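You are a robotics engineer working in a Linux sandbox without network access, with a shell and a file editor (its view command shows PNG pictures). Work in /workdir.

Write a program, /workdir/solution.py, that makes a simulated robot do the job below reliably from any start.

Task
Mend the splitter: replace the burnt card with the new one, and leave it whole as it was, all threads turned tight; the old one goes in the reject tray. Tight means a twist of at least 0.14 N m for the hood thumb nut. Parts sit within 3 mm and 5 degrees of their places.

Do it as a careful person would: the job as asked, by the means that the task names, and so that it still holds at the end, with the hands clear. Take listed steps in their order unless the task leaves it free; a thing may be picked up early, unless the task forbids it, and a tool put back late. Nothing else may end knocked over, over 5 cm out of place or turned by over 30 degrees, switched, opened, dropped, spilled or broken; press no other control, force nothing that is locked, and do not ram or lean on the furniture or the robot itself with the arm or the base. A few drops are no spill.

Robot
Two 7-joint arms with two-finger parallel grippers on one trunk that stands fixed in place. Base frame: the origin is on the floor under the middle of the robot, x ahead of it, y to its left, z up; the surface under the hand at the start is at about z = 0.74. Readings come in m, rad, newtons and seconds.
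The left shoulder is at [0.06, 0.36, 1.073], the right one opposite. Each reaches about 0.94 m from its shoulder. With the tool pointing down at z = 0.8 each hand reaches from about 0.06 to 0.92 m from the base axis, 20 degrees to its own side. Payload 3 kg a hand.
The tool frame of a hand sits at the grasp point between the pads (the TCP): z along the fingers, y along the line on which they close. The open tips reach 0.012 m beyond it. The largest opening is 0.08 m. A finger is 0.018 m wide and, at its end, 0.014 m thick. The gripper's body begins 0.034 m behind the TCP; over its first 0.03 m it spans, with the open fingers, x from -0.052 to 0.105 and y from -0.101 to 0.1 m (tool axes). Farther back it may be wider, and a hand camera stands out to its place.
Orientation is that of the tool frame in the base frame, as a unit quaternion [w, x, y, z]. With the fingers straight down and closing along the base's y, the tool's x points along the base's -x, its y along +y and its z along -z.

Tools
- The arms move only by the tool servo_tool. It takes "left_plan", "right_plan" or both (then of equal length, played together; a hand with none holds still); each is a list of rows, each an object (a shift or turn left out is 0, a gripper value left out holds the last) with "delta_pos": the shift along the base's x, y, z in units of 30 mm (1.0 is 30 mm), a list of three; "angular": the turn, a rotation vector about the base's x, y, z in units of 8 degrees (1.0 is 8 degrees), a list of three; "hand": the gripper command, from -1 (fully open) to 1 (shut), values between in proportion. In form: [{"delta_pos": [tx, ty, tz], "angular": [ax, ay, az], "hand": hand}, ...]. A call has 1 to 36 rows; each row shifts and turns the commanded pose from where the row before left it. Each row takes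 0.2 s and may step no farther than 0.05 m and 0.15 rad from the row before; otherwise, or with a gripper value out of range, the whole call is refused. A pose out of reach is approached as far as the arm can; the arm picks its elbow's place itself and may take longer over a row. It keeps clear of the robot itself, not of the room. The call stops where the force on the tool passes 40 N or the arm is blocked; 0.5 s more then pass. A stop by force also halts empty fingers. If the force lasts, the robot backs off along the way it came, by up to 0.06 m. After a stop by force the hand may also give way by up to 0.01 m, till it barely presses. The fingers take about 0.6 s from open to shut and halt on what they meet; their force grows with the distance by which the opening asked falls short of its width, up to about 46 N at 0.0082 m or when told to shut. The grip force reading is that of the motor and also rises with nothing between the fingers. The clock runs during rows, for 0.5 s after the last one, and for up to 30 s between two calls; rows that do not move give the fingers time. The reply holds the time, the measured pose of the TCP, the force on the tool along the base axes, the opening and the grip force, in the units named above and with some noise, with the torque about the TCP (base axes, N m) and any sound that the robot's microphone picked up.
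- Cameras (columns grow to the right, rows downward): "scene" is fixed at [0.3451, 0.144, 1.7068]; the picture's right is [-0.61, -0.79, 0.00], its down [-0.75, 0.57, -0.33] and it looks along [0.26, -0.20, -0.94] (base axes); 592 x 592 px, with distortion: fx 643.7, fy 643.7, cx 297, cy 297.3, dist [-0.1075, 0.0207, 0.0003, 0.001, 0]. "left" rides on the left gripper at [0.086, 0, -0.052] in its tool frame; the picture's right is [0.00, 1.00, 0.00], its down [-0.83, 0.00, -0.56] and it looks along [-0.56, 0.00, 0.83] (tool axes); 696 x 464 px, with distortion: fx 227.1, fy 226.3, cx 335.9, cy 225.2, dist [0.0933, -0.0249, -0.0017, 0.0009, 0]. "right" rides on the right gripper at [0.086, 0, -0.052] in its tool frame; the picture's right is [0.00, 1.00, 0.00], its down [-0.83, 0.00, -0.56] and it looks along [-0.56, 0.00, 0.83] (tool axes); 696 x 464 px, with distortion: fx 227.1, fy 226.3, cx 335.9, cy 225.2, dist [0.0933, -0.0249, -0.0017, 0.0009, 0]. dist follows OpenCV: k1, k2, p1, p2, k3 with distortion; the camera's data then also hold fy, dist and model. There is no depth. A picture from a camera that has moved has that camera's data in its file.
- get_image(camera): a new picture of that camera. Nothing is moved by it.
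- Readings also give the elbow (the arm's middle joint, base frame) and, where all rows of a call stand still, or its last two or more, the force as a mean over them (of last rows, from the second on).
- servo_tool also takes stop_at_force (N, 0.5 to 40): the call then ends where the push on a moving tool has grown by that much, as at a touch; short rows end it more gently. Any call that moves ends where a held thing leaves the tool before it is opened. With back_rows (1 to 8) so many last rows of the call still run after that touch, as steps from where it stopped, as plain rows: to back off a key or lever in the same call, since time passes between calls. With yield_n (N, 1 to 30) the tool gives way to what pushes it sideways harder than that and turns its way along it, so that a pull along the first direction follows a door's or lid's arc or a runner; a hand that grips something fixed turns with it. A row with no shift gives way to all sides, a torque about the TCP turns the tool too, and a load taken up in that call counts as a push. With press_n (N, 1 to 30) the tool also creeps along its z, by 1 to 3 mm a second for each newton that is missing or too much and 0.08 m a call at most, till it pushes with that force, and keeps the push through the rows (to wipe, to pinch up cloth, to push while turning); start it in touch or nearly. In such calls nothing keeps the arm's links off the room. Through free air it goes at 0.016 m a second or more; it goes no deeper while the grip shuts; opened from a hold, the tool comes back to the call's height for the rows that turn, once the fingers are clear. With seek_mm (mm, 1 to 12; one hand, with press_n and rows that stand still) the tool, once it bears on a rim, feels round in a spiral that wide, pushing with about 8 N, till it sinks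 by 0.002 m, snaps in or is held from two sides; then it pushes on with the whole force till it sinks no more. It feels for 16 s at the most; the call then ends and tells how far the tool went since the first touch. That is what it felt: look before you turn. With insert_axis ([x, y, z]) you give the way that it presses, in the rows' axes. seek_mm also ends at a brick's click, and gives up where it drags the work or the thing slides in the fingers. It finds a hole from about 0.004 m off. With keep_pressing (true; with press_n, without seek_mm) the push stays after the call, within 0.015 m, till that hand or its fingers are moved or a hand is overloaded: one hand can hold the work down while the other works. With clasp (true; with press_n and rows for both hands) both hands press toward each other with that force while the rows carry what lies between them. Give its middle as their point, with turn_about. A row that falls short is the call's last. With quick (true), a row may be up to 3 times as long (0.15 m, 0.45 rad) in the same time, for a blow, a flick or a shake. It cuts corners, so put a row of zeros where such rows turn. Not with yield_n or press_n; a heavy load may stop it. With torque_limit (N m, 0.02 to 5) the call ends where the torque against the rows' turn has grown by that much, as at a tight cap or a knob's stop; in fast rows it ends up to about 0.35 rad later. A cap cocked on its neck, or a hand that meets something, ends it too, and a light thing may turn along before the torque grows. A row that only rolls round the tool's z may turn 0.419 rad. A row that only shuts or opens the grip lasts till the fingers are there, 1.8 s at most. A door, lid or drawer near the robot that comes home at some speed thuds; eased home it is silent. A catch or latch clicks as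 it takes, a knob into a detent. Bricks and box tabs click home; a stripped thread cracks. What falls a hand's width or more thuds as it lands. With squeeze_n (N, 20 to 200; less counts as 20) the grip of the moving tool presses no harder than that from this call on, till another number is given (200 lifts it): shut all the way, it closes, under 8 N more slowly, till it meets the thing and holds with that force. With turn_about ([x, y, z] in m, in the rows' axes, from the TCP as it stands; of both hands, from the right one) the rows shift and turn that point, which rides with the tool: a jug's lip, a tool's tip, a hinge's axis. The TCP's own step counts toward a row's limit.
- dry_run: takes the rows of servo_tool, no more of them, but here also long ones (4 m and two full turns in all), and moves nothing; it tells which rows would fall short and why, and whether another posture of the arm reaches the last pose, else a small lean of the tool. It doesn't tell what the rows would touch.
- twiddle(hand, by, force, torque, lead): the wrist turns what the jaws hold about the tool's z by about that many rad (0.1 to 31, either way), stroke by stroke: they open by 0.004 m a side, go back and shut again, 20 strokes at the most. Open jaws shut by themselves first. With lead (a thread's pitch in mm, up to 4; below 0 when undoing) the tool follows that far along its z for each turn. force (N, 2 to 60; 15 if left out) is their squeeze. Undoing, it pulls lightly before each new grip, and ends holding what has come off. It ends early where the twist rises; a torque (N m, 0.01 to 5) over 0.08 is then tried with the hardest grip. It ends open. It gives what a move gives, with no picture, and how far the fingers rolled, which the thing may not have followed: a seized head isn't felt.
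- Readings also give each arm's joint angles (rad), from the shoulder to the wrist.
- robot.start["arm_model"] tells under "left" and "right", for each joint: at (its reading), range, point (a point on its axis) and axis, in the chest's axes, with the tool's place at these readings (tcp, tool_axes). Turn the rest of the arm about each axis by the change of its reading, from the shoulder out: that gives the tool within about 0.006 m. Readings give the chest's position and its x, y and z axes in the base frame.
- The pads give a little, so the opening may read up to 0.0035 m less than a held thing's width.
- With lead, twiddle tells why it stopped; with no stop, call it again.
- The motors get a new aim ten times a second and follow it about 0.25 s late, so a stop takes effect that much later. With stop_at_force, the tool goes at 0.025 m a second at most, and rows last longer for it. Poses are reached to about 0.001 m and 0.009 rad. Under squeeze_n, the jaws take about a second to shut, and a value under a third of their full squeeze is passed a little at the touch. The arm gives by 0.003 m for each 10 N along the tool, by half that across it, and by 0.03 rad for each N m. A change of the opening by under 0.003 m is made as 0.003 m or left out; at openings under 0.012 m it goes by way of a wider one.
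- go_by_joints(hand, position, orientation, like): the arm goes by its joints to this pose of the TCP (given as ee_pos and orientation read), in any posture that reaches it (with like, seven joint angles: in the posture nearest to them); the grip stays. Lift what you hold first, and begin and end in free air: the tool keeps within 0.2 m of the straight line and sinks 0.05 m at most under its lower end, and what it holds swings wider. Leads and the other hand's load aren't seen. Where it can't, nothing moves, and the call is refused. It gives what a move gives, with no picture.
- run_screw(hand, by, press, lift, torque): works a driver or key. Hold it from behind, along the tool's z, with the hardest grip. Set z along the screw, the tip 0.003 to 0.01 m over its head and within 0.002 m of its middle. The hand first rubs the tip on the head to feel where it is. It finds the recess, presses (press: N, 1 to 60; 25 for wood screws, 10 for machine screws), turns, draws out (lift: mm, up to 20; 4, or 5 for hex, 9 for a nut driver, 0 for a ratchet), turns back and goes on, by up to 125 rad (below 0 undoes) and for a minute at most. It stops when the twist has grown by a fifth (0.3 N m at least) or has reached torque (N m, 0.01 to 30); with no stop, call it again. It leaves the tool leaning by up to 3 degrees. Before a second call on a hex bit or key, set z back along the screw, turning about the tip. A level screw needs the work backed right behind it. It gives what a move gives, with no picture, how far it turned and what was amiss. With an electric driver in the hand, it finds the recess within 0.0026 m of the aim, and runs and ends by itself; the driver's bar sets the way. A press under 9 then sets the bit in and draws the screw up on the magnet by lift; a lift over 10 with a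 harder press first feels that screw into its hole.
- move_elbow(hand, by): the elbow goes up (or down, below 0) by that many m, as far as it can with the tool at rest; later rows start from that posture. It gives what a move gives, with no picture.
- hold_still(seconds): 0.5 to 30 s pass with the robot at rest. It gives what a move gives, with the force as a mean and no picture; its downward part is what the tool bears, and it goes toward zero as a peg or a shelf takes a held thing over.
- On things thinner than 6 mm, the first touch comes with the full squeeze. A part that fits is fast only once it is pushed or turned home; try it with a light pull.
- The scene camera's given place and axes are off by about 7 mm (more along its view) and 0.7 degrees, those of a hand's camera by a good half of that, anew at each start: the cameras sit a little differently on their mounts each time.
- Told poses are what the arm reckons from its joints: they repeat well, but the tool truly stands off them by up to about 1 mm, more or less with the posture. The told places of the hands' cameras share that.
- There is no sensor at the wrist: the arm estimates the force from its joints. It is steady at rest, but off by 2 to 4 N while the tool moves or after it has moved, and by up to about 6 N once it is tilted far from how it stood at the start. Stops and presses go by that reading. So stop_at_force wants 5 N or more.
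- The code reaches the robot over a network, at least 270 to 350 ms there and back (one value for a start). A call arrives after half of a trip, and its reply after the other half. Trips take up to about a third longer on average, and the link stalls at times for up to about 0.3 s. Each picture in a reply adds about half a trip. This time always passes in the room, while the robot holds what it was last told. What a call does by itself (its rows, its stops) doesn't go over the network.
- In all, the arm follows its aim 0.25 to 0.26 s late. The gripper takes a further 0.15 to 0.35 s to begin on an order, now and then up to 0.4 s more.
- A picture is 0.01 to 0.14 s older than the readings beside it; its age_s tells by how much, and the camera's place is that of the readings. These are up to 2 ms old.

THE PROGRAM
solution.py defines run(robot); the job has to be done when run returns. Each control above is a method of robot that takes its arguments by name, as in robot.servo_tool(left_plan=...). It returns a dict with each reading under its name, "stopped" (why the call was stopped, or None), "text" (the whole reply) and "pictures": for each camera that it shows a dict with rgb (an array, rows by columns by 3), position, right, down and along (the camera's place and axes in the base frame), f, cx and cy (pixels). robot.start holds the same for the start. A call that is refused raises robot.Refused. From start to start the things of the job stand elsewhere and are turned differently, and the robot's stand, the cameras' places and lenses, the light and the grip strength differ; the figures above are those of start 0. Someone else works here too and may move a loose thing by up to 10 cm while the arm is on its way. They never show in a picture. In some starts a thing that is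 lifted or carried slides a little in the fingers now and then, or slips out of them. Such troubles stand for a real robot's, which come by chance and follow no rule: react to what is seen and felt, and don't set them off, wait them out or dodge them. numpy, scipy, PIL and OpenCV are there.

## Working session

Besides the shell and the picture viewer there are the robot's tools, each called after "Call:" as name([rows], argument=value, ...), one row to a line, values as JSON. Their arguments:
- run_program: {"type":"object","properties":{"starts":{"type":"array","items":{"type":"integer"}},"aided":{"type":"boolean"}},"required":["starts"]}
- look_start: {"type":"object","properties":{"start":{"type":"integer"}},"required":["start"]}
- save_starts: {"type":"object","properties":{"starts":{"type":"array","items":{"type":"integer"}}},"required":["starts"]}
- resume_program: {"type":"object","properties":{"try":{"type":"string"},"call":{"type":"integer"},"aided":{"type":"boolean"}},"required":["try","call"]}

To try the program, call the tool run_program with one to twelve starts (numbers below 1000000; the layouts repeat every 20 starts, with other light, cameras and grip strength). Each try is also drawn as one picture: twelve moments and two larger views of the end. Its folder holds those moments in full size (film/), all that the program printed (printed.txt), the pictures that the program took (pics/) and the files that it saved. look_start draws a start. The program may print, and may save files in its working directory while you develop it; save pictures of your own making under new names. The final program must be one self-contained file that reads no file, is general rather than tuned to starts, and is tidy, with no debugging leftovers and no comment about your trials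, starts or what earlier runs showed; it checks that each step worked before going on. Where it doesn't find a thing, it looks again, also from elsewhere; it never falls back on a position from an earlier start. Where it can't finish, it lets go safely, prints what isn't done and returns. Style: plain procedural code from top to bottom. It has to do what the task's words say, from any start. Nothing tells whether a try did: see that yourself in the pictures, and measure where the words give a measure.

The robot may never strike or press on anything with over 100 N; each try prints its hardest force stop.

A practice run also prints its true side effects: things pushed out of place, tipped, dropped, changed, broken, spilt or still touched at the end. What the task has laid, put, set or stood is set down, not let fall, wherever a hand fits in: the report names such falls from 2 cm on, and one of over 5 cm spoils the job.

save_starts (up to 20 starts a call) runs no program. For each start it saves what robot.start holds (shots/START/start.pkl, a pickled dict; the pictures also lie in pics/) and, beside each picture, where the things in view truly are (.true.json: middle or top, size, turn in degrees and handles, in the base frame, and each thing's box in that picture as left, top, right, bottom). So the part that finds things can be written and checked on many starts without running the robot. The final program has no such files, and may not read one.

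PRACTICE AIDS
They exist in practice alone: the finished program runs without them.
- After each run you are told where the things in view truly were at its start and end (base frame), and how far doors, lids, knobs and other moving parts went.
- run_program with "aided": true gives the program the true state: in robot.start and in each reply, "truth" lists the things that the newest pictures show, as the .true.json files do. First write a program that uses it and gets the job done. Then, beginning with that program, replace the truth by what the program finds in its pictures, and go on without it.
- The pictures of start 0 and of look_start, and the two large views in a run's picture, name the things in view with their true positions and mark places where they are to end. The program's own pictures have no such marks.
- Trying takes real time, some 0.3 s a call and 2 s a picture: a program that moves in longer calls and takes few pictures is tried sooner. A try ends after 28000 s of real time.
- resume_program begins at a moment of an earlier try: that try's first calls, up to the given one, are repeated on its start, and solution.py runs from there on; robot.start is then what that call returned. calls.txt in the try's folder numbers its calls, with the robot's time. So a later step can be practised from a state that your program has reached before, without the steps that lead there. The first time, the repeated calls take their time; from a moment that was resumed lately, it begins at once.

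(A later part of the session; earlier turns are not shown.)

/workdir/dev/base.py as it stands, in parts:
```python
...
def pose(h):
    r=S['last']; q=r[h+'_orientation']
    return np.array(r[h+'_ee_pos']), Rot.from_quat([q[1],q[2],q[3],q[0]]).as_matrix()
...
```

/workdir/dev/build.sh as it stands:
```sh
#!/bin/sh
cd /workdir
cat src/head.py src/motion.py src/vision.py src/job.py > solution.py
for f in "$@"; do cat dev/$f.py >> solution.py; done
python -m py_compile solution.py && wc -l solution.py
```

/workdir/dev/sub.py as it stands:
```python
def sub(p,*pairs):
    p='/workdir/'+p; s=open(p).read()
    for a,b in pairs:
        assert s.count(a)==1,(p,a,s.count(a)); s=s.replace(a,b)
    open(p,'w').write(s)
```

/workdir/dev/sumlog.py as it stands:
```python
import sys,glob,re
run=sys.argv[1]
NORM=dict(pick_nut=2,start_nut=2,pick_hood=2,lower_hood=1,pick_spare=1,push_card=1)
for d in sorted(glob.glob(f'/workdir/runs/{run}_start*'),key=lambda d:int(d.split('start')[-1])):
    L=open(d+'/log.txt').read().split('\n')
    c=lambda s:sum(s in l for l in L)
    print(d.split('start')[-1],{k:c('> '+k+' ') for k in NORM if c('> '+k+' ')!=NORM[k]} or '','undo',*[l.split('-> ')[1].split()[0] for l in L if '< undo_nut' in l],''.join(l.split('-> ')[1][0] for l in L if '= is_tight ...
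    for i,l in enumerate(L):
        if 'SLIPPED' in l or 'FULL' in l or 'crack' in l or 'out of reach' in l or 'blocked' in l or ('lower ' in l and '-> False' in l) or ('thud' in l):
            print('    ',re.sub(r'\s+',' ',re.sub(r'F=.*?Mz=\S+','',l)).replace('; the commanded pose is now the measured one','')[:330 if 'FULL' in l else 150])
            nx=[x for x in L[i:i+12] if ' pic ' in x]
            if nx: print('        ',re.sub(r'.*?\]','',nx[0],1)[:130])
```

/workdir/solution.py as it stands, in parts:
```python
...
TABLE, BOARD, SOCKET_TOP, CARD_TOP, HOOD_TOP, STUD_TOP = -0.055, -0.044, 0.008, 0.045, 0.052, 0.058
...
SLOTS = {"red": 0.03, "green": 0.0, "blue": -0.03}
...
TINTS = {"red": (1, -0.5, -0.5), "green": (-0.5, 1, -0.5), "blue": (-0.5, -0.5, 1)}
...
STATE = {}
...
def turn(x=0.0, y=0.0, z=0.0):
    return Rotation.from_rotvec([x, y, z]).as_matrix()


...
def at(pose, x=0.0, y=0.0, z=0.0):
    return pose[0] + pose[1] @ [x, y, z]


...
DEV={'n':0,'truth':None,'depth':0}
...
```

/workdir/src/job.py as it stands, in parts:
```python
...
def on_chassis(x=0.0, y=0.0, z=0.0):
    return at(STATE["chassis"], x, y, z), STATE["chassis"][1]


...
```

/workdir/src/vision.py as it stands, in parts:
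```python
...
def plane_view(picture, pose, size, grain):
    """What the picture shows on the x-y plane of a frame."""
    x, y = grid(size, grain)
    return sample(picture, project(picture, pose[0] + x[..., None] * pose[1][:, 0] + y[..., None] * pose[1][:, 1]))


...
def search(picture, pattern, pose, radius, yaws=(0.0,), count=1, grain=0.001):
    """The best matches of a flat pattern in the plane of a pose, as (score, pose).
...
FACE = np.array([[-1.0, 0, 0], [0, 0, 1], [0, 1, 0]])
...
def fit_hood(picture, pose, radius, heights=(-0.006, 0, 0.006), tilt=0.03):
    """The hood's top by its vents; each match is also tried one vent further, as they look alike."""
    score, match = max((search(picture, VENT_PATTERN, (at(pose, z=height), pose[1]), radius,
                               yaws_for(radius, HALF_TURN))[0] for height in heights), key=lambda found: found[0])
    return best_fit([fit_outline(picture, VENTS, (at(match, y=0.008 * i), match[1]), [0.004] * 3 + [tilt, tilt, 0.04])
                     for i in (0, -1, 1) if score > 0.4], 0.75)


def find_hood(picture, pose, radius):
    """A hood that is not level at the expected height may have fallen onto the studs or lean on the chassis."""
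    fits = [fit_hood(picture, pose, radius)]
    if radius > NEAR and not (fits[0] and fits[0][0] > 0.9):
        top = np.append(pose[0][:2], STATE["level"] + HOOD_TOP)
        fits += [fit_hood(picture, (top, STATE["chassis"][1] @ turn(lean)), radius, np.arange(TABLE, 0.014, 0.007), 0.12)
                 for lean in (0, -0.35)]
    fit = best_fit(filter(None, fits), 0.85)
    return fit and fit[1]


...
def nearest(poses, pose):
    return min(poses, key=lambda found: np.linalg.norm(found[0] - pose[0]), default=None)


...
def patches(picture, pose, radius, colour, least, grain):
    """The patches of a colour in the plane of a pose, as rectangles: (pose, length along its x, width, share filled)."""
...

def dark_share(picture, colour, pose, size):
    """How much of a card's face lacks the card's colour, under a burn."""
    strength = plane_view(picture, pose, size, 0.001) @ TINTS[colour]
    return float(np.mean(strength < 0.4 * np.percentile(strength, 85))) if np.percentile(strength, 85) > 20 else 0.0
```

Call:
run_program(starts=[160,161,162,163,164,165,166,167,168,169,170,171], aided=true)

```text
start 160: the program ran to its end; ended at 890 s after 458 calls; force stops 0; side effects: none; picture: runs/050_start160/film.png
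truly, at the start (base frame, m): card hood middle [0.615, 0.07, 0.821], turned -90.0 degrees; card middle [0.58, -0.093, 0.777], turned -90.0 degrees; hood thumb nut middle [0.615, 0.126, 0.852], turned -90.0 degrees; hood thumb nut middle [0.615, 0.014, 0.852], turned -90.0 degrees; reject tray top [0.655, -0.185, 0.755], turned -90.0 degrees; reject tray middle [0.655, -0.185, 0.762], turned -90.0 degrees; splitter chassis middle [0.613, 0.07, 0.802], turned -90.0 degrees; splitter leaflet middle [0.864, 0.023, 0.873], turned -86.0 degrees; repair board middle [0.625, 0.07, 0.751], turned -90.0 degrees
truly, at the end (base frame, m): card hood middle [0.614, 0.071, 0.821], turned -91.0 degrees; hood thumb nut middle [0.615, 0.127, 0.852], turned -20.0 degrees; hood thumb nut middle [0.614, 0.015, 0.852], turned -11.0 degrees; burnt card middle [0.66, -0.185, 0.759], turned -178.0 degrees; reject tray top [0.655, -0.185, 0.755], turned -90.0 degrees; reject tray middle [0.655, -0.185, 0.762], turned -90.0 degrees; splitter chassis middle [0.612, 0.071, 0.802], turned -91.0 degrees
The splitter is mended.

start 161: the program ran to its end; ended at 876 s after 459 calls; force stops 0; side effects: none; picture: runs/050_start161/film.png
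truly, at the start (base frame, m): card hood middle [0.665, 0.12, 0.821], turned -90.0 degrees; card middle [0.63, -0.043, 0.777], turned -90.0 degrees; hood thumb nut middle [0.665, 0.176, 0.852], turned -90.0 degrees; hood thumb nut middle [0.665, 0.064, 0.852], turned -90.0 degrees; reject tray top [0.627, -0.141, 0.755], turned -129.0 degrees; reject tray middle [0.627, -0.141, 0.762], turned -129.0 degrees; splitter chassis middle [0.663, 0.12, 0.802], turned -90.0 degrees; splitter leaflet middle [0.913, 0.087, 0.873], turned -91.0 degrees; repair board middle [0.675, 0.12, 0.751], turned -90.0 degrees
truly, at the end (base frame, m): card hood middle [0.665, 0.12, 0.821], turned -90.0 degrees; hood thumb nut middle [0.665, 0.177, 0.852], turned -20.0 degrees; hood thumb nut middle [0.665, 0.065, 0.852], turned -13.0 degrees; burnt card middle [0.633, -0.14, 0.759], turned -175.0 degrees; reject tray top [0.627, -0.14, 0.755], turned -129.0 degrees; reject tray middle [0.627, -0.14, 0.762], turned -129.0 degrees; splitter chassis middle [0.663, 0.121, 0.802], turned -90.0 degrees
The splitter is mended.

start 162: the program ran to its end; ended at 891 s after 458 calls; force stops 0; side effects: none; picture: runs/050_start162/film.png
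truly, at the start (base frame, m): card hood middle [0.615, 0.12, 0.821], turned -90.0 degrees; card middle [0.58, -0.043, 0.777], turned -90.0 degrees; hood thumb nut middle [0.615, 0.176, 0.852], turned -90.0 degrees; hood thumb nut middle [0.615, 0.064, 0.852], turned -90.0 degrees; reject tray top [0.655, -0.135, 0.755], turned -90.0 degrees; splitter chassis middle [0.613, 0.12, 0.802], turned -90.0 degrees; reject tray middle [0.655, -0.135, 0.762], turned -90.0 degrees; repair board middle [0.625, 0.12, 0.751], turned -90.0 degrees; splitter leaflet middle [0.861, 0.068, 0.873], turned -93.0 degrees
truly, at the end (base frame, m): card hood middle [0.616, 0.118, 0.821], turned -90.0 degrees; hood thumb nut middle [0.615, 0.175, 0.852], turned -26.0 degrees; hood thumb nut middle [0.615, 0.063, 0.852], turned -10.0 degrees; burnt card middle [0.66, -0.137, 0.759], turned -178.0 degrees; reject tray top [0.655, -0.136, 0.755], turned -90.0 degrees; reject tray middle [0.655, -0.136, 0.762], turned -90.0 degrees; splitter chassis middle [0.613, 0.119, 0.802], turned -90.0 degrees; repair board middle [0.625, 0.119, 0.751], turned -90.0 degrees
The splitter is mended.

start 163: the program ran to its end; ended at 886 s after 458 calls; force stops 0; side effects: none; picture: runs/050_start163/film.png
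truly, at the start (base frame, m): card hood middle [0.615, 0.12, 0.821], turned -90.0 degrees; card middle [0.58, -0.043, 0.777], turned -90.0 degrees; hood thumb nut middle [0.615, 0.176, 0.852], turned -90.0 degrees; hood thumb nut middle [0.615, 0.064, 0.852], turned -90.0 degrees; reject tray top [0.655, -0.135, 0.755], turned -90.0 degrees; splitter chassis middle [0.613, 0.12, 0.802], turned -90.0 degrees; repair board middle [0.625, 0.12, 0.751], turned -90.0 degrees; reject tray middle [0.655, -0.135, 0.762], turned -90.0 degrees; splitter leaflet middle [0.867, 0.101, 0.873], turned -96.0 degrees
truly, at the end (base frame, m): card hood middle [0.615, 0.121, 0.821], turned -90.0 degrees; hood thumb nut middle [0.614, 0.178, 0.852], turned -23.0 degrees; hood thumb nut middle [0.614, 0.066, 0.852], turned -14.0 degrees; burnt card middle [0.66, -0.135, 0.759], turned -179.0 degrees; reject tray top [0.655, -0.134, 0.755], turned -90.0 degrees; reject tray middle [0.655, -0.134, 0.762], turned -90.0 degrees; splitter chassis middle [0.612, 0.122, 0.802], turned -90.0 degrees; repair board middle [0.625, 0.121, 0.751], turned -90.0 degrees
The splitter is mended.

start 164: the program ran to its end; ended at 917 s after 455 calls; force stops 0; side effects: none; picture: runs/050_start164/film.png
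truly, at the start (base frame, m): card hood middle [0.615, 0.12, 0.821], turned -90.0 degrees; card middle [0.58, -0.043, 0.777], turned -90.0 degrees; hood thumb nut middle [0.615, 0.176, 0.852], turned -90.0 degrees; hood thumb nut middle [0.615, 0.064, 0.852], turned -90.0 degrees; reject tray top [0.572, -0.122, 0.755], turned -157.0 degrees; splitter chassis middle [0.613, 0.12, 0.802], turned -90.0 degrees; reject tray middle [0.572, -0.122, 0.762], turned -157.0 degrees; repair board middle [0.625, 0.12, 0.751], turned -90.0 degrees
truly, at the end (base frame, m): card hood middle [0.613, 0.12, 0.821], turned -90.0 degrees; hood thumb nut middle [0.613, 0.176, 0.852], turned -24.0 degrees; hood thumb nut middle [0.613, 0.064, 0.852], turned -10.0 degrees; burnt card middle [0.577, -0.12, 0.759], turned -178.0 degrees; reject tray top [0.572, -0.122, 0.755], turned -157.0 degrees; reject tray middle [0.572, -0.122, 0.762], turned -157.0 degrees; splitter chassis middle [0.612, 0.12, 0.802], turned -90.0 degrees; repair board middle [0.625, 0.12, 0.751], turned -90.0 degrees
The splitter is mended.

start 165: the program ran to its end; ended at 899 s after 455 calls; force stops 0; side effects: none; picture: runs/050_start165/film.png
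truly, at the start (base frame, m): card hood middle [0.615, 0.07, 0.821], turned -90.0 degrees; card middle [0.58, -0.093, 0.777], turned -90.0 degrees; hood thumb nut middle [0.615, 0.126, 0.852], turned -90.0 degrees; hood thumb nut middle [0.615, 0.014, 0.852], turned -90.0 degrees; reject tray top [0.574, -0.162, 0.755], turned 178.0 degrees; reject tray middle [0.574, -0.162, 0.762], turned 178.0 degrees; splitter chassis middle [0.613, 0.07, 0.802], turned -90.0 degrees; repair board middle [0.625, 0.07, 0.751], turned -90.0 degrees
truly, at the end (base frame, m): card hood middle [0.616, 0.07, 0.821], turned -90.0 degrees; hood thumb nut middle [0.616, 0.125, 0.852], turned -20.0 degrees; hood thumb nut middle [0.615, 0.013, 0.852], turned -12.0 degrees; burnt card middle [0.579, -0.161, 0.759], turned -179.0 degrees; reject tray top [0.575, -0.162, 0.755], turned 178.0 degrees; reject tray middle [0.575, -0.162, 0.762], turned 178.0 degrees; splitter chassis middle [0.614, 0.069, 0.802], turned -90.0 degrees
The splitter is mended.

start 166: the program ran to its end; ended at 877 s after 458 calls; force stops 0; side effects: none; picture: runs/050_start166/film.png
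truly, at the start (base frame, m): card hood middle [0.665, 0.12, 0.821], turned -90.0 degrees; card middle [0.63, -0.043, 0.777], turned -90.0 degrees; hood thumb nut middle [0.665, 0.176, 0.852], turned -90.0 degrees; hood thumb nut middle [0.665, 0.064, 0.852], turned -90.0 degrees; reject tray top [0.626, -0.135, 0.755], turned 177.0 degrees; splitter chassis middle [0.663, 0.12, 0.802], turned -90.0 degrees; reject tray middle [0.626, -0.135, 0.762], turned 177.0 degrees; repair board middle [0.675, 0.12, 0.751], turned -90.0 degrees
truly, at the end (base frame, m): card hood middle [0.665, 0.12, 0.821], turned -90.0 degrees; hood thumb nut middle [0.664, 0.176, 0.852], turned -26.0 degrees; hood thumb nut middle [0.665, 0.064, 0.852], turned -17.0 degrees; burnt card middle [0.631, -0.135, 0.759], turned -180.0 degrees; reject tray top [0.626, -0.135, 0.755], turned 177.0 degrees; reject tray middle [0.626, -0.135, 0.762], turned 177.0 degrees; splitter chassis middle [0.663, 0.12, 0.802], turned -90.0 degrees
The splitter is mended.

start 167: the program ran to its end; ended at 879 s after 458 calls; force stops 0; side effects: none; picture: runs/050_start167/film.png
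truly, at the start (base frame, m): card hood middle [0.665, 0.12, 0.821], turned -90.0 degrees; card middle [0.63, -0.043, 0.777], turned -90.0 degrees; hood thumb nut middle [0.665, 0.176, 0.852], turned -90.0 degrees; hood thumb nut middle [0.665, 0.064, 0.852], turned -90.0 degrees; reject tray top [0.705, -0.135, 0.755], turned -90.0 degrees; reject tray middle [0.705, -0.135, 0.762], turned -90.0 degrees; splitter chassis middle [0.663, 0.12, 0.802], turned -90.0 degrees; repair board middle [0.675, 0.12, 0.751], turned -90.0 degrees; splitter leaflet middle [0.905, 0.102, 0.873], turned -89.0 degrees
truly, at the end (base frame, m): card hood middle [0.666, 0.121, 0.821], turned -90.0 degrees; hood thumb nut middle [0.667, 0.176, 0.852], turned -102.0 degrees; hood thumb nut middle [0.666, 0.064, 0.852], turned -9.0 degrees; burnt card middle [0.712, -0.135, 0.759], turned -179.0 degrees; reject tray top [0.706, -0.134, 0.755], turned -90.0 degrees; reject tray middle [0.706, -0.134, 0.762], turned -90.0 degrees; splitter chassis middle [0.665, 0.121, 0.802], turned -91.0 degrees
The splitter is mended.

start 168: the program ran to its end; ended at 902 s after 458 calls; force stops 0; side effects: none; picture: runs/050_start168/film.png
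truly, at the start (base frame, m): card hood middle [0.615, 0.12, 0.821], turned -90.0 degrees; card middle [0.58, -0.043, 0.777], turned -90.0 degrees; hood thumb nut middle [0.615, 0.176, 0.852], turned -90.0 degrees; hood thumb nut middle [0.615, 0.064, 0.852], turned -90.0 degrees; reject tray top [0.655, -0.135, 0.755], turned -90.0 degrees; reject tray middle [0.655, -0.135, 0.762], turned -90.0 degrees; splitter chassis middle [0.613, 0.12, 0.802], turned -90.0 degrees; repair board middle [0.625, 0.12, 0.751], turned -90.0 degrees; splitter leaflet middle [0.863, 0.182, 0.873], turned -95.0 degrees
truly, at the end (base frame, m): card hood middle [0.615, 0.119, 0.821], turned -90.0 degrees; hood thumb nut middle [0.615, 0.175, 0.852], turned -27.0 degrees; hood thumb nut middle [0.615, 0.063, 0.852], turned -9.0 degrees; burnt card middle [0.66, -0.136, 0.759], turned -179.0 degrees; reject tray top [0.655, -0.136, 0.755], turned -90.0 degrees; reject tray middle [0.655, -0.136, 0.762], turned -90.0 degrees; splitter chassis middle [0.613, 0.119, 0.802], turned -90.0 degrees; repair board middle [0.625, 0.119, 0.751], turned -90.0 degrees
The splitter is mended.

start 169: the program ran to its end; ended at 885 s after 458 calls; force stops 0; side effects: none; picture: runs/050_start169/film.png
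truly, at the start (base frame, m): card hood middle [0.615, 0.12, 0.821], turned -90.0 degrees; card middle [0.58, -0.043, 0.777], turned -90.0 degrees; hood thumb nut middle [0.615, 0.176, 0.852], turned -90.0 degrees; hood thumb nut middle [0.615, 0.064, 0.852], turned -90.0 degrees; reject tray top [0.655, -0.135, 0.755], turned -90.0 degrees; reject tray middle [0.655, -0.135, 0.762], turned -90.0 degrees; splitter chassis middle [0.613, 0.12, 0.802], turned -90.0 degrees; repair board middle [0.625, 0.12, 0.751], turned -90.0 degrees
truly, at the end (base frame, m): card hood middle [0.618, 0.12, 0.821], turned -90.0 degrees; hood thumb nut middle [0.617, 0.176, 0.852], turned -23.0 degrees; hood thumb nut middle [0.617, 0.064, 0.852], turned -9.0 degrees; burnt card middle [0.661, -0.137, 0.759], turned -177.0 degrees; reject tray top [0.656, -0.135, 0.755], turned -90.0 degrees; reject tray middle [0.656, -0.135, 0.762], turned -90.0 degrees; splitter chassis middle [0.615, 0.12, 0.802], turned -90.0 degrees; repair board middle [0.626, 0.12, 0.751], turned -90.0 degrees
The splitter is mended.

start 170: the program ran to its end; ended at 901 s after 458 calls; force stops 0; side effects: none; picture: runs/050_start170/film.png
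truly, at the start (base frame, m): card hood middle [0.615, 0.12, 0.821], turned -90.0 degrees; card middle [0.58, -0.043, 0.777], turned -90.0 degrees; hood thumb nut middle [0.615, 0.176, 0.852], turned -90.0 degrees; hood thumb nut middle [0.615, 0.064, 0.852], turned -90.0 degrees; reject tray top [0.655, -0.135, 0.755], turned -90.0 degrees; reject tray middle [0.655, -0.135, 0.762], turned -90.0 degrees; splitter chassis middle [0.613, 0.12, 0.802], turned -90.0 degrees; repair board middle [0.625, 0.12, 0.751], turned -90.0 degrees
truly, at the end (base frame, m): card hood middle [0.617, 0.12, 0.821], turned -90.0 degrees; hood thumb nut middle [0.616, 0.176, 0.852], turned -21.0 degrees; hood thumb nut middle [0.616, 0.064, 0.852], turned -4.0 degrees; burnt card middle [0.661, -0.136, 0.759], turned -178.0 degrees; reject tray top [0.656, -0.135, 0.755], turned -90.0 degrees; reject tray middle [0.656, -0.135, 0.762], turned -90.0 degrees; splitter chassis middle [0.614, 0.12, 0.802], turned -90.0 degrees; repair board middle [0.626, 0.12, 0.751], turned -90.0 degrees
The splitter is mended.

start 171: the program ran to its end; ended at 928 s after 465 calls; force stops 0; side effects: none; picture: runs/050_start171/film.png
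truly, at the start (base frame, m): card hood middle [0.615, 0.12, 0.821], turned -90.0 degrees; card middle [0.58, -0.043, 0.777], turned -90.0 degrees; hood thumb nut middle [0.615, 0.176, 0.852], turned -90.0 degrees; hood thumb nut middle [0.615, 0.064, 0.852], turned -90.0 degrees; reject tray top [0.655, -0.135, 0.755], turned -90.0 degrees; reject tray middle [0.655, -0.135, 0.762], turned -90.0 degrees; splitter chassis middle [0.613, 0.12, 0.802], turned -90.0 degrees; repair board middle [0.625, 0.12, 0.751], turned -90.0 degrees; splitter leaflet middle [0.864, 0.122, 0.873], turned -95.0 degrees
truly, at the end (base frame, m): card hood middle [0.615, 0.12, 0.821], turned -90.0 degrees; hood thumb nut middle [0.615, 0.177, 0.852], turned -12.0 degrees; hood thumb nut middle [0.614, 0.065, 0.852], turned -10.0 degrees; burnt card middle [0.66, -0.135, 0.759], turned -178.0 degrees; reject tray top [0.655, -0.134, 0.755], turned -90.0 degrees; reject tray middle [0.655, -0.134, 0.762], turned -90.0 degrees; splitter chassis middle [0.613, 0.121, 0.802], turned -91.0 degrees; repair board middle [0.625, 0.121, 0.751], turned -90.0 degrees
The splitter is mended.
```

```bash
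cd /workdir; python dev/sumlog.py 050; grep -h END runs/050_start*/log.txt; cat runs/050_start167/printed.txt; ls runs/050_start167 | head -20
```

```text
160  undo 9 9 TT 04 06 seek_mm:1
161  undo 9 9 TT 06 07
162  undo 9 9 TT 08 03
163  undo 9 9 TT 06 07
164  undo 9 9 TT 10 08
165  undo 9 9 TT 04 05 seek_mm:1
166  undo 9 9 TT 08 06
167  undo 9 9 TT 04 08
168  undo 9 9 TT 06 05
169  undo 9 9 TT 03 06
170  undo 9 9 TT 06 03
171  undo 9 9 FTT 04 04
 889.6  END calls 457 elbow (-0.3351, 0.9)
 875.8  END calls 458 elbow (-0.326, 407.0)
 890.3  END calls 457 elbow (-0.3441, 1.4)
 885.4  END calls 457 elbow (-0.342, 0.9)
 916.4  END calls 454 elbow (-0.339, 1.0)
 898.8  END calls 454 elbow (-0.3481, 0.9)
 876.5  END calls 457 elbow (-0.3429, 1.4)
 878.1  END calls 457 elbow (-0.3279, 445.9)
 901.0  END calls 457 elbow (-0.3271, 418.6)
 883.9  END calls 457 elbow (-0.3381, 0.9)
 900.4  END calls 457 elbow (-0.337, 0.9)
 926.8  END calls 464 elbow (-0.3281, 1.0)
The splitter is mended.
calls.txt
film
film.png
log.txt
pics
printed.txt
snap_001.pkl
snap_002.pkl
snap_003.pkl
snap_004.pkl
snap_005.pkl
snap_006.pkl
snap_007.pkl
snap_008.pkl
snap_009.pkl
snap_010.pkl
snap_011.pkl
snap_012.pkl
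snap_013.pkl
snap_014.pkl
```

```bash
cd /workdir && awk '/> fit_nut/{c++} c==1' runs/050_start167/log.txt | cut -c1-230 | grep -v "= grip" | head -70
```

```text
 572.7  > fit_nut 0.0560 [616.5 285.9 756.8] [] 9 call 316
 572.7    > pick_nut [616.5 285.9 756.8] [] call 316
 576.5      pic 37 call 319 left [0.2429, 0.3689, 1.344]
 576.5      = seek left 0.0360 -> [617.8 285.7 762.3]r[ 0. -0. -0.] 
 576.5      > pick_up left nut [617.8 285.7 762.3] . 0.0360 0.0015 call 319
 585.5        = lower left -> True l p=[618.1 286.2 782.6]r[ -0.   -0.  -90.4] F=[0.5, 2.1, -1.6] Mz=-0.1 w=0.0364 g=0.1
 590.2        = touch left 0.0350 -> True l p=[618.3 286.3 763.5]r[ -0.   -0.  -90.4] F=[1.2, 2.1, 0.9] Mz=-0.01 w=0.0364 g=0.1
 594.2        = held_fast left -> False l p=[618.1 285.7 770.1]r[ -0.   -0.  -90.4] F=[1.0, 1.6, 0.0] Mz=-0.06 w=0.0187 g=44.1
 595.6      < pick_up -> True l p=[617.7 286.1 790.1]r[ -0.   -0.  -90.4] F=[0.7, 1.1, -2.8] Mz=-0.08 w=0.0187 g=44.3
 595.6    < pick_nut -> True l p=[617.7 286.1 790.1]r[ -0.   -0.  -90.4] F=[0.7, 1.1, -2.8] Mz=-0.08 w=0.0187 g=44.3
 595.6    > start_nut 0.0560 [0. 0. 0.] call 330
 602.4      pic 38 call 334 left [0.2791, 0.304, 1.3089] nut[669, 121, 900]y-148t1(in l [-1.8 -0.2  7.5])
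 602.4      = seek left -> [667.1 120.7 795.5]r[-0.   0.  -0.4] 
 607.9      = lower left -> True l p=[667.5 176.1 875. ]r[-0.3  0.  19.9] F=[-0.3, 2.1, -0.9] Mz=-0.11 w=0.0187 g=44.1
 611.9      = touch left 0.0160 -> True l p=[667.6 176.2 865.8]r[-0.3  0.  19.9] F=[1.6, 2.6, 0.0] Mz=-0.17 w=0.0187 g=44.2
 615.7      EV l p=[668.4 176.  864.7]r[ -0.5  -0.3 173.6] F=[2.9, 1.1, 4.3] Mz=-0.07 w=0.0187 g=43.8 {'press_n': 4} []
 617.4      = held_fast left -> True l p=[668.4 176.  864.7]r[ -0.3  -0.3 173.6] F=[0.5, 0.8, -1.1] Mz=-0.06 w=0.0187 g=43.8
 617.4    < start_nut -> True l p=[668.4 176.  864.7]r[ -0.3  -0.3 173.6] F=[0.5, 0.8, -1.1] Mz=-0.06 w=0.0187 g=43.8
 626.9    EV l p=[667.1 176.3 861.7]r[ -0.2   0.  156.1] F=[1.0, 1.2, 0.3] Mz=-0.07 w=0.0192 g=16.9 {'squeeze_n': 20, 'torque_limit': 0.25} []
 636.2    EV l p=[666.5 176.6 861. ]r[  0.3   0.  154.7] F=[-3.4, 0.2, -0.8] Mz=-0.01 w=0.0193 g=17.0 {'squeeze_n': 20, 'torque_limit': 0.25} []
 645.4    EV l p=[666.5 176.6 861.2]r[  0.   -0.2 154.9] F=[-3.1, -1.5, -1.7] Mz=-0.04 w=0.0195 g=16.8 {'squeeze_n': 20, 'torque_limit': 0.25} []
 654.5    EV l p=[666.7 176.5 861.8]r[  0.2  -0.2 154.6] F=[-2.8, 2.9, -1.9] Mz=-0.04 w=0.0193 g=16.5 {'squeeze_n': 20, 'torque_limit': 0.25} []
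 664.2    EV l p=[666.4 177.1 860.9]r[  0.6   0.  155.2] F=[-3.5, 3.4, -1.6] Mz=-0.13 w=0.0191 g=16.9 {'squeeze_n': 20, 'torque_limit': 0.25} []
 673.6    EV l p=[667.2 176.5 862. ]r[  0.3  -0.2 155. ] F=[0.5, 0.8, -0.3] Mz=-0.17 w=0.0191 g=17.2 {'squeeze_n': 20, 'torque_limit': 0.25} []
 683.5    EV l p=[667.3 176.2 861.2]r[  0.    0.3 155.5] F=[1.3, 2.0, -1.8] Mz=-0.09 w=0.0192 g=21.7 {'squeeze_n': 20, 'torque_limit': 0.25} []
 692.7    EV l p=[666.2 177.  861.4]r[  0.    0.2 155.4] F=[-2.5, 2.1, -0.2] Mz=-0.07 w=0.0193 g=17.0 {'squeeze_n': 20, 'torque_limit': 0.25} []
 700.1    EV l p=[667.9 176.  862.1]r[  0.   -0.5 -33. ] F=[2.2, -1.8, -1.5] Mz=-0.06 w=0.0195 g=17.7 {'squeeze_n': 20, 'torque_limit': 0.25} ['stopped in row 6 (left hand): the torque grew by the amount asked; the commanded pose 
 707.4    EV l p=[666.9 176.4 862.1]r[  0.    0.2 -25.7] F=[1.5, 2.0, -1.2] Mz=-0.21 w=0.0184 g=44.0 {'torque_limit': 0.25} ['stopped in row 7 (left hand): the torque grew by the amount asked; the commanded pose is now the measure
 713.5    EV l p=[666.9 176.4 862.2]r[  0.1   0.4 -37.3] F=[-1.1, 1.1, -0.7] Mz=-0.25 w=0.0187 g=44.3 {'torque_limit': 0.25} ['stopped in row 4 (left hand): the torque grew by the amount asked; the commanded pose is now the measur
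 716.5    = is_tight 0.0560 -> True l p=[666.8 176.4 862.1]r[  0.1   0.2 -45.5] F=[2.1, 1.8, -0.3] Mz=-0.04 w=0.0298 g=0.0
 724.4    = touch left 0.0120 -> True l p=[667.4 175.7 870.4]r[  0.1   0.2 -45.5] F=[-0.8, 1.1, -2.4] Mz=-0.07 w=0.0034 g=0.1
 725.8    = nut_gap 0.0560 -> 0.0004 l p=[667.1 175.8 882.3]r[  0.1   0.2 -45.5] F=[-1.6, 2.2, -0.5] Mz=-0.16 w=0.0034 g=0.2
 725.8  < fit_nut -> None l p=[667.1 175.8 882.3]r[  0.1   0.2 -45.5] F=[-1.6, 2.2, -0.5] Mz=-0.16 w=0.0034 g=0.2
```

```bash
cd /workdir && for s in 160 161 166 167 168 171; do echo $s; grep -h -A1 "> start_nut" runs/050_start$s/log.txt | grep pic | cut -c1-150;  grep -h -B1 "< undo_nut" runs/050_start$s/log.txt | grep "< undo" | cut -c1-100; done; grep -n "pic" runs/050_start167/log.txt | sed -n 15,24p | cut -c1-220;  grep -n "pic" runs/050_start166/log.txt | sed -n 15,24p | cut -c1-220
```

```text
160
 601.8      pic 38 call 334 left [0.2948, 0.3649, 1.2999] nut[614, 71, 900]y-144t1(in l [-1.   0.5  7.5])
 756.2      pic 40 call 404 left [0.2839, 0.345, 1.3101] nut[615, 71, 900]y-137t1(in l [-0.2  0.1  7.9])
 213.3  < undo_nut -> 9 l p=[615.3 125.9 867. ]r[-0.1 -0.2 26. ] F=[-0.9, -2.4, 0.5] Mz=0.08 w=0.018
 337.5  < undo_nut -> 9 l p=[615.1  14.2 867.1]r[ 0.  -0.1 18.6] F=[-0.9, 0.0, -0.4] Mz=0.01 w=0.018
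161
 601.3      pic 38 call 335 left [0.301, 0.3618, 1.2931] nut[666, 122, 899]y-151t0(in l [0.2 0.3 7.8])
 749.7      pic 40 call 405 left [0.2951, 0.348, 1.3001] nut[664, 121, 900]y-147t0(in l [ 0.6 -0.1  7.1])
 212.5  < undo_nut -> 9 l p=[665.7 177.4 866.9]r[-0.1 -0.1 36.1] F=[-1.3, -0.5, 0.1] Mz=-0.09 w=0.01
 334.0  < undo_nut -> 9 l p=[664.9  65.4 866.6]r[-0.1  0.  28.9] F=[-0.1, -0.9, -0.6] Mz=-0.34 w=0.0
166
 594.2      pic 38 call 334 left [0.304, 0.368, 1.29] nut[666, 121, 899]y-149t0(in l [-0.7  1.2  7.9])
 749.2      pic 40 call 404 left [0.299, 0.3562, 1.2951] card[665, 148, 819]y-90t0 nut[666, 120, 900]y-146t3(in l [-0.4  1.1  8. ])
 210.3  < undo_nut -> 9 l p=[665.  174.7 867.7]r[ 0.2  0.  34.7] F=[-0.7, 0.4, -1.7] Mz=-0.15 w=0.01
 332.7  < undo_nut -> 9 l p=[665.2  62.8 867.1]r[-0.2  0.1 27.4] F=[0.0, -0.9, -1.3] Mz=-0.13 w=0.01
167
 602.4      pic 38 call 334 left [0.2791, 0.304, 1.3089] nut[669, 121, 900]y-148t1(in l [-1.8 -0.2  7.5])
 756.4      pic 40 call 404 left [0.2781, 0.2992, 1.3089] nut[668, 121, 900]y-149t1(in l [-0.6 -0.1  7.2])
 212.8  < undo_nut -> 9 l p=[666.1 176.7 866.7]r[-0.1  0.1 37. ] F=[2.4, 1.7, -1.8] Mz=-0.07 w=0.019
 336.9  < undo_nut -> 9 l p=[666.5  64.6 866.9]r[ 0.1 -0.1 31.2] F=[-0.7, 3.5, -0.5] Mz=-0.08 w=0.01
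168
 616.5      pic 38 call 334 left [0.2791, 0.3788, 1.3149] nut[615, 118, 899]y-148t0(in l [ 0.9 -0.1  8.6])
 772.5      pic 40 call 404 left [0.2751, 0.3679, 1.3191] nut[616, 119, 899]y-139t0(in l [0.2 0.1 7.8])
 217.6  < undo_nut -> 9 l p=[614.3 175.6 866.7]r[-0.1 -0.2 29.9] F=[1.4, -1.1, -0.5] Mz=-0.17 w=0.01
 343.2  < undo_nut -> 9 l p=[614.6  64.  867.2]r[-0.1 -0.2 21.6] F=[0.4, -1.8, 1.4] Mz=-0.05 w=0.018
171
 618.9      pic 38 call 334 left [0.2459, 0.3058, 1.3358] nut[616, 122, 899]y-153t0(in l [-1.5  0.1  7.9])
 793.2      pic 40 call 411 left [0.2451, 0.303, 1.336] nut[616, 122, 899]y-149t0(in l [-1.9  0.1  7.3])
 219.2  < undo_nut -> 9 l p=[615.  175.9 865.7]r[ 0.2  0.1 36.5] F=[-0.1, 1.6, 0.4] Mz=-0.02 w=0.018
 344.7  < undo_nut -> 9 l p=[614.3  64.1 866.5]r[ 0.2  0.  29.9] F=[0.8, 0.2, 1.6] Mz=-0.05 w=0.0189
45: 114.8    pic 15 call 74 left [0.3042, 0.3711, 1.2902]
61: 218.5      pic 16 call 120 left [0.248, 0.4442, 1.3261] card[631, -43, 777]y-90t0 nut[687, 351, 961]y-172t0(in l [-0.   0.4  4.5]) chassis[664, 120, 802]y-90t0 tray[706, -135, 762]y-90t0
68: 239.2    pic 17 call 130 left [0.3, 0.3589, 1.294] nut[616, 285, 756]y98t0
84: 343.3      pic 18 call 176 left [0.2471, 0.424, 1.333] hood[666, 120, 821]y-90t0 nut[688, 350, 961]y-169t0(in l [ 0.3 -0.3  4.1])
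91: 363.8    pic 19 call 186 left [0.248, 0.4231, 1.332] nut[618, 336, 756]y100t0
94: 363.8    > pick_hood [666.7 120.7 847.5]r[-0.   0.  -0.5] call 186
95: 368.4      pic 20 call 189 left [0.3099, 0.3831, 1.281]
100: 379.4    < pick_hood -> None l p=[667.  120.5 907.8]r[ -0.3   0.3 -90.5] F=[-0.4, 1.2, -1.6] Mz=-0.03 w=0.0558 g=44.3
105: 398.4  pic 21 call 205 left [0.2951, 0.3439, 1.3] hood[689, 356, 777]y-90t0 card[666, 147, 819]y-90t0 card[666, 87, 819]y-90t0 BURNT[666, 117, 819]y-90t0
108: 403.9    pic 22 call 208 left [0.314, 0.392, 1.275]
45: 114.9    pic 15 call 74 left [0.308, 0.3819, 1.2839]
61: 216.0      pic 16 call 120 left [0.247, 0.456, 1.323] nut[684, 350, 961]y-171t0(in l [0.5 1.  4.6])
68: 236.3    pic 17 call 130 left [0.305, 0.3691, 1.289] nut[614, 285, 756]y101t0
84: 338.9      pic 18 call 176 left [0.245, 0.442, 1.3299] nut[683, 350, 963]y-165t0(in l [1.2 0.6 3.5])
91: 358.8    pic 19 call 186 left [0.2458, 0.443, 1.328] nut[615, 335, 756]y104t0
94: 358.8    > pick_hood [664.8 119.1 848. ]r[0.  0.  0.1] call 186
95: 363.3      pic 20 call 189 left [0.3191, 0.4031, 1.2669]
100: 374.5    < pick_hood -> None l p=[664.8 118.9 908.1]r[ -0.1  -0.4 -89.8] F=[-1.0, -0.1, -2.8] Mz=0.07 w=0.0559 g=44.5
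105: 392.9  pic 21 call 205 left [0.3001, 0.363, 1.294] hood[683, 355, 777]y-90t0 card[665, 147, 819]y-90t0 card[665, 87, 819]y-90t0 BURNT[665, 117, 819]y-90t0
108: 398.2    pic 22 call 208 left [0.3199, 0.4101, 1.264]
```

```bash
cd /workdir && dev/build.sh && python - <<'E'
import ast,re
s=open('solution.py').read()
t=ast.parse(s)
names=[]
for n in t.body:
    if isinstance(n,(ast.FunctionDef,ast.ClassDef)): names.append(n.name)
    elif isinstance(n,ast.Assign):
        for tg in n.targets:
            names+= [x.id for x in ast.walk(tg) if isinstance(x,ast.Name)]
    elif isinstance(n,(ast.Import,ast.ImportFrom)): names+=[a.asname or a.name for a in n.names]
used={}
for x in ast.walk(t):
    if isinstance(x,ast.Name) and isinstance(x.ctx,ast.Load): used[x.id]=used.get(x.id,0)+1
print('unused',[n for n in names if n not in used])
print('dups',[n for n in set(names) if names.count(n)>1])
print([(i+1,len(l)) for i,l in enumerate(s.split('\n')) if len(l)>120])
# default args never passed / unused params
for n in ast.walk(t):
    if isinstance(n,ast.FunctionDef):
        loads={x.id for x in ast.walk(n) if isinstance(x,ast.Name)}
        for a in n.args.args:
            if a.arg not in loads: print('unused arg',n.name,a.arg)
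print([n.name for n in t.body if isinstance(n,ast.FunctionDef) and not ast.get_docstring(n)])
E
python -m pyflakes solution.py 2>&1 | head; grep -n -i "truth\|open(\|pickle\|start [0-9]" solution.py
```

```text
1209 solution.py
unused ['run']
dups []
[(467, 121), (497, 121), (512, 129), (577, 121), (594, 122), (719, 121), (721, 125), (974, 124)]
['turn', 'wrap', 'yaw_of', 'at', 'within', 'tcp', 'width', 'holds', 'grip', 'rise', 'look', 'project', 'sample', 'purity', 'misfit', 'find_chassis', 'apart', 'nearest', 'is_tray_floor', 'tray_has_card', 'on_chassis', 'look_at', 'locate', 'sight_chassis', 'locate_hood', 'pull_card', 'seat_card', 'run']
python3.13: No module named pyflakes
```

```bash
cd /workdir && awk 'length>120{print NR": "$0}' solution.py
```

```text
467:         fits += [fit_hood(picture, (top, STATE["chassis"][1] @ turn(lean)), radius, np.arange(TABLE, 0.014, 0.007), 0.12)
497:     """The patches of a colour in the plane of a pose, as rectangles: (pose, length along its x, width, share filled)."""
512:     return nearest([(found[0], pose[1]) for found, long, short, share in patches(picture, pose, radius + 0.08, "red", 0.3, 0.002)
577:     match = search(picture, pattern, (at(pose, z=-0.018), pose[1] @ FACE), radius, np.radians([-16, -8, 0, 8, 16]))[0][1]
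594: CALIBRATION_VIEWS = [(0.01, 0.03, 0.135, 0.15), (-0.02, 0.08, 0.11, -0.15), (-0.02, -0.04, 0.11, 0.2), (0, 0, 0.11, 0.95),
719:     blocks = [((-0.009, 0.009), (side * opening / 2, side * (opening / 2 + 0.016)), (-0.03, -0.004)) for side in (1, -1)]
721:     points = np.vstack([np.reshape(np.meshgrid(*[np.linspace(*span, 15) for span in block]), (3, -1)).T for block in blocks])
974:         faces = {colour: (on_chassis(0, y, CARD_TOP - 0.012)[0], STATE["chassis"][1] @ FACE) for colour, y in SLOTS.items()}
```

```bash
cd /workdir && python - <<'E'
import sys; sys.path.insert(0,'dev')
from sub import sub
sub('src/vision.py',
('''        top = np.append(pose[0][:2], STATE["level"] + HOOD_TOP)
        fits += [fit_hood(picture, (top, STATE["chassis"][1] @ turn(lean)), radius, np.arange(TABLE, 0.014, 0.007), 0.12)
''','''        top, heights = np.append(pose[0][:2], STATE["level"] + HOOD_TOP), np.arange(TABLE, 0.014, 0.007)
        fits += [fit_hood(picture, (top, STATE["chassis"][1] @ turn(lean)), radius, heights, 0.12)
'''),
('''"""The patches of a colour in the plane of a pose, as rectangles: (pose, length along its x, width, share filled)."""''',
 '''"""The patches of a colour in the plane of a pose, as rectangles: (pose, length along x, width, share filled)."""'''),
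('''    return nearest([(found[0], pose[1]) for found, long, short, share in patches(picture, pose, radius + 0.08, "red", 0.3, 0.002)
''','''    red = patches(picture, pose, radius + 0.08, "red", 0.3, 0.002)
    return nearest([(found[0], pose[1]) for found, long, short, share in red
'''),
('''    match = search(picture, pattern, (at(pose, z=-0.018), pose[1] @ FACE), radius, np.radians([-16, -8, 0, 8, 16]))[0][1]
''','''    face = at(pose, z=-0.018), pose[1] @ FACE
    _, match = search(picture, pattern, face, radius, np.radians([-16, -8, 0, 8, 16]))[0]
'''))
sub('src/job.py',
('''CALIBRATION_VIEWS = [(0.01, 0.03, 0.135, 0.15), (-0.02, 0.08, 0.11, -0.15), (-0.02, -0.04, 0.11, 0.2), (0, 0, 0.11, 0.95),
                     (0, 0, 0.11, -1.35), (-0.01, 0, 0.12, -2.85)]''',
'''CALIBRATION_VIEWS = [(0.01, 0.03, 0.135, 0.15), (-0.02, 0.08, 0.11, -0.15), (-0.02, -0.04, 0.11, 0.2),
                     (0, 0, 0.11, 0.95), (0, 0, 0.11, -1.35), (-0.01, 0, 0.12, -2.85)]'''),
('''    blocks = [((-0.009, 0.009), (side * opening / 2, side * (opening / 2 + 0.016)), (-0.03, -0.004)) for side in (1, -1)]
    blocks += [((-0.052, 0.105), (-0.1, 0.1), (-0.064, -0.034)), ((-0.06, 0.06), (-0.06, 0.06), (-0.3, -0.064))]
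    points = np.vstack([np.reshape(np.meshgrid(*[np.linspace(*span, 15) for span in block]), (3, -1)).T for block in blocks])
''','''    finger = np.array([opening / 2, opening / 2 + 0.016])
    blocks = [((-0.009, 0.009), side * finger, (-0.03, -0.004)) for side in (1, -1)]
    blocks += [((-0.052, 0.105), (-0.1, 0.1), (-0.064, -0.034)), ((-0.06, 0.06), (-0.06, 0.06), (-0.3, -0.064))]
    points = np.vstack([np.reshape(np.meshgrid(*[np.linspace(*span, 15) for span in block]), (3, -1)).T
                        for block in blocks])
'''),
('''        faces = {colour: (on_chassis(0, y, CARD_TOP - 0.012)[0], STATE["chassis"][1] @ FACE) for colour, y in SLOTS.items()}
        shares = sorted((dark_share(picture, colour, face, (0.038, 0.018)), colour) for colour, face in faces.items())
''','''        shares = sorted((dark_share(picture, colour, on_chassis(0, y, CARD_TOP)), colour) for colour, y in SLOTS.items())
'''))
sub('src/vision.py',
('''def dark_share(picture, colour, pose, size):
    """How much of a card's face lacks the card's colour, under a burn."""
    strength = plane_view(picture, pose, size, 0.001) @ TINTS[colour]
''','''def dark_share(picture, colour, card):
    """How much of a card's face lacks the card's colour, under a burn."""
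    strength = plane_view(picture, (at(card, z=-0.012), card[1] @ FACE), (0.038, 0.018), 0.001) @ TINTS[colour]
'''))
E
dev/build.sh; awk 'length>120{print NR": "$0}' solution.py
```

```text
1212 solution.py
978:         shares = sorted((dark_share(picture, colour, on_chassis(0, y, CARD_TOP)), colour) for colour, y in SLOTS.items())
```

```bash
cd /workdir && python - <<'E'
import sys; sys.path.insert(0,'dev')
from sub import sub
sub('src/job.py',
('''        shares = sorted((dark_share(picture, colour, on_chassis(0, y, CARD_TOP)), colour) for colour, y in SLOTS.items())
''','''        shares = sorted((dark_share(picture, colour, on_chassis(0, SLOTS[colour], CARD_TOP)), colour)
                        for colour in SLOTS)
'''))
E
dev/build.sh; awk 'length>120{print NR": "$0}' solution.py; cp solution.py tmp/final_v1.py; grep -c "DEV" solution.py
```

```text
1213 solution.py
0
```

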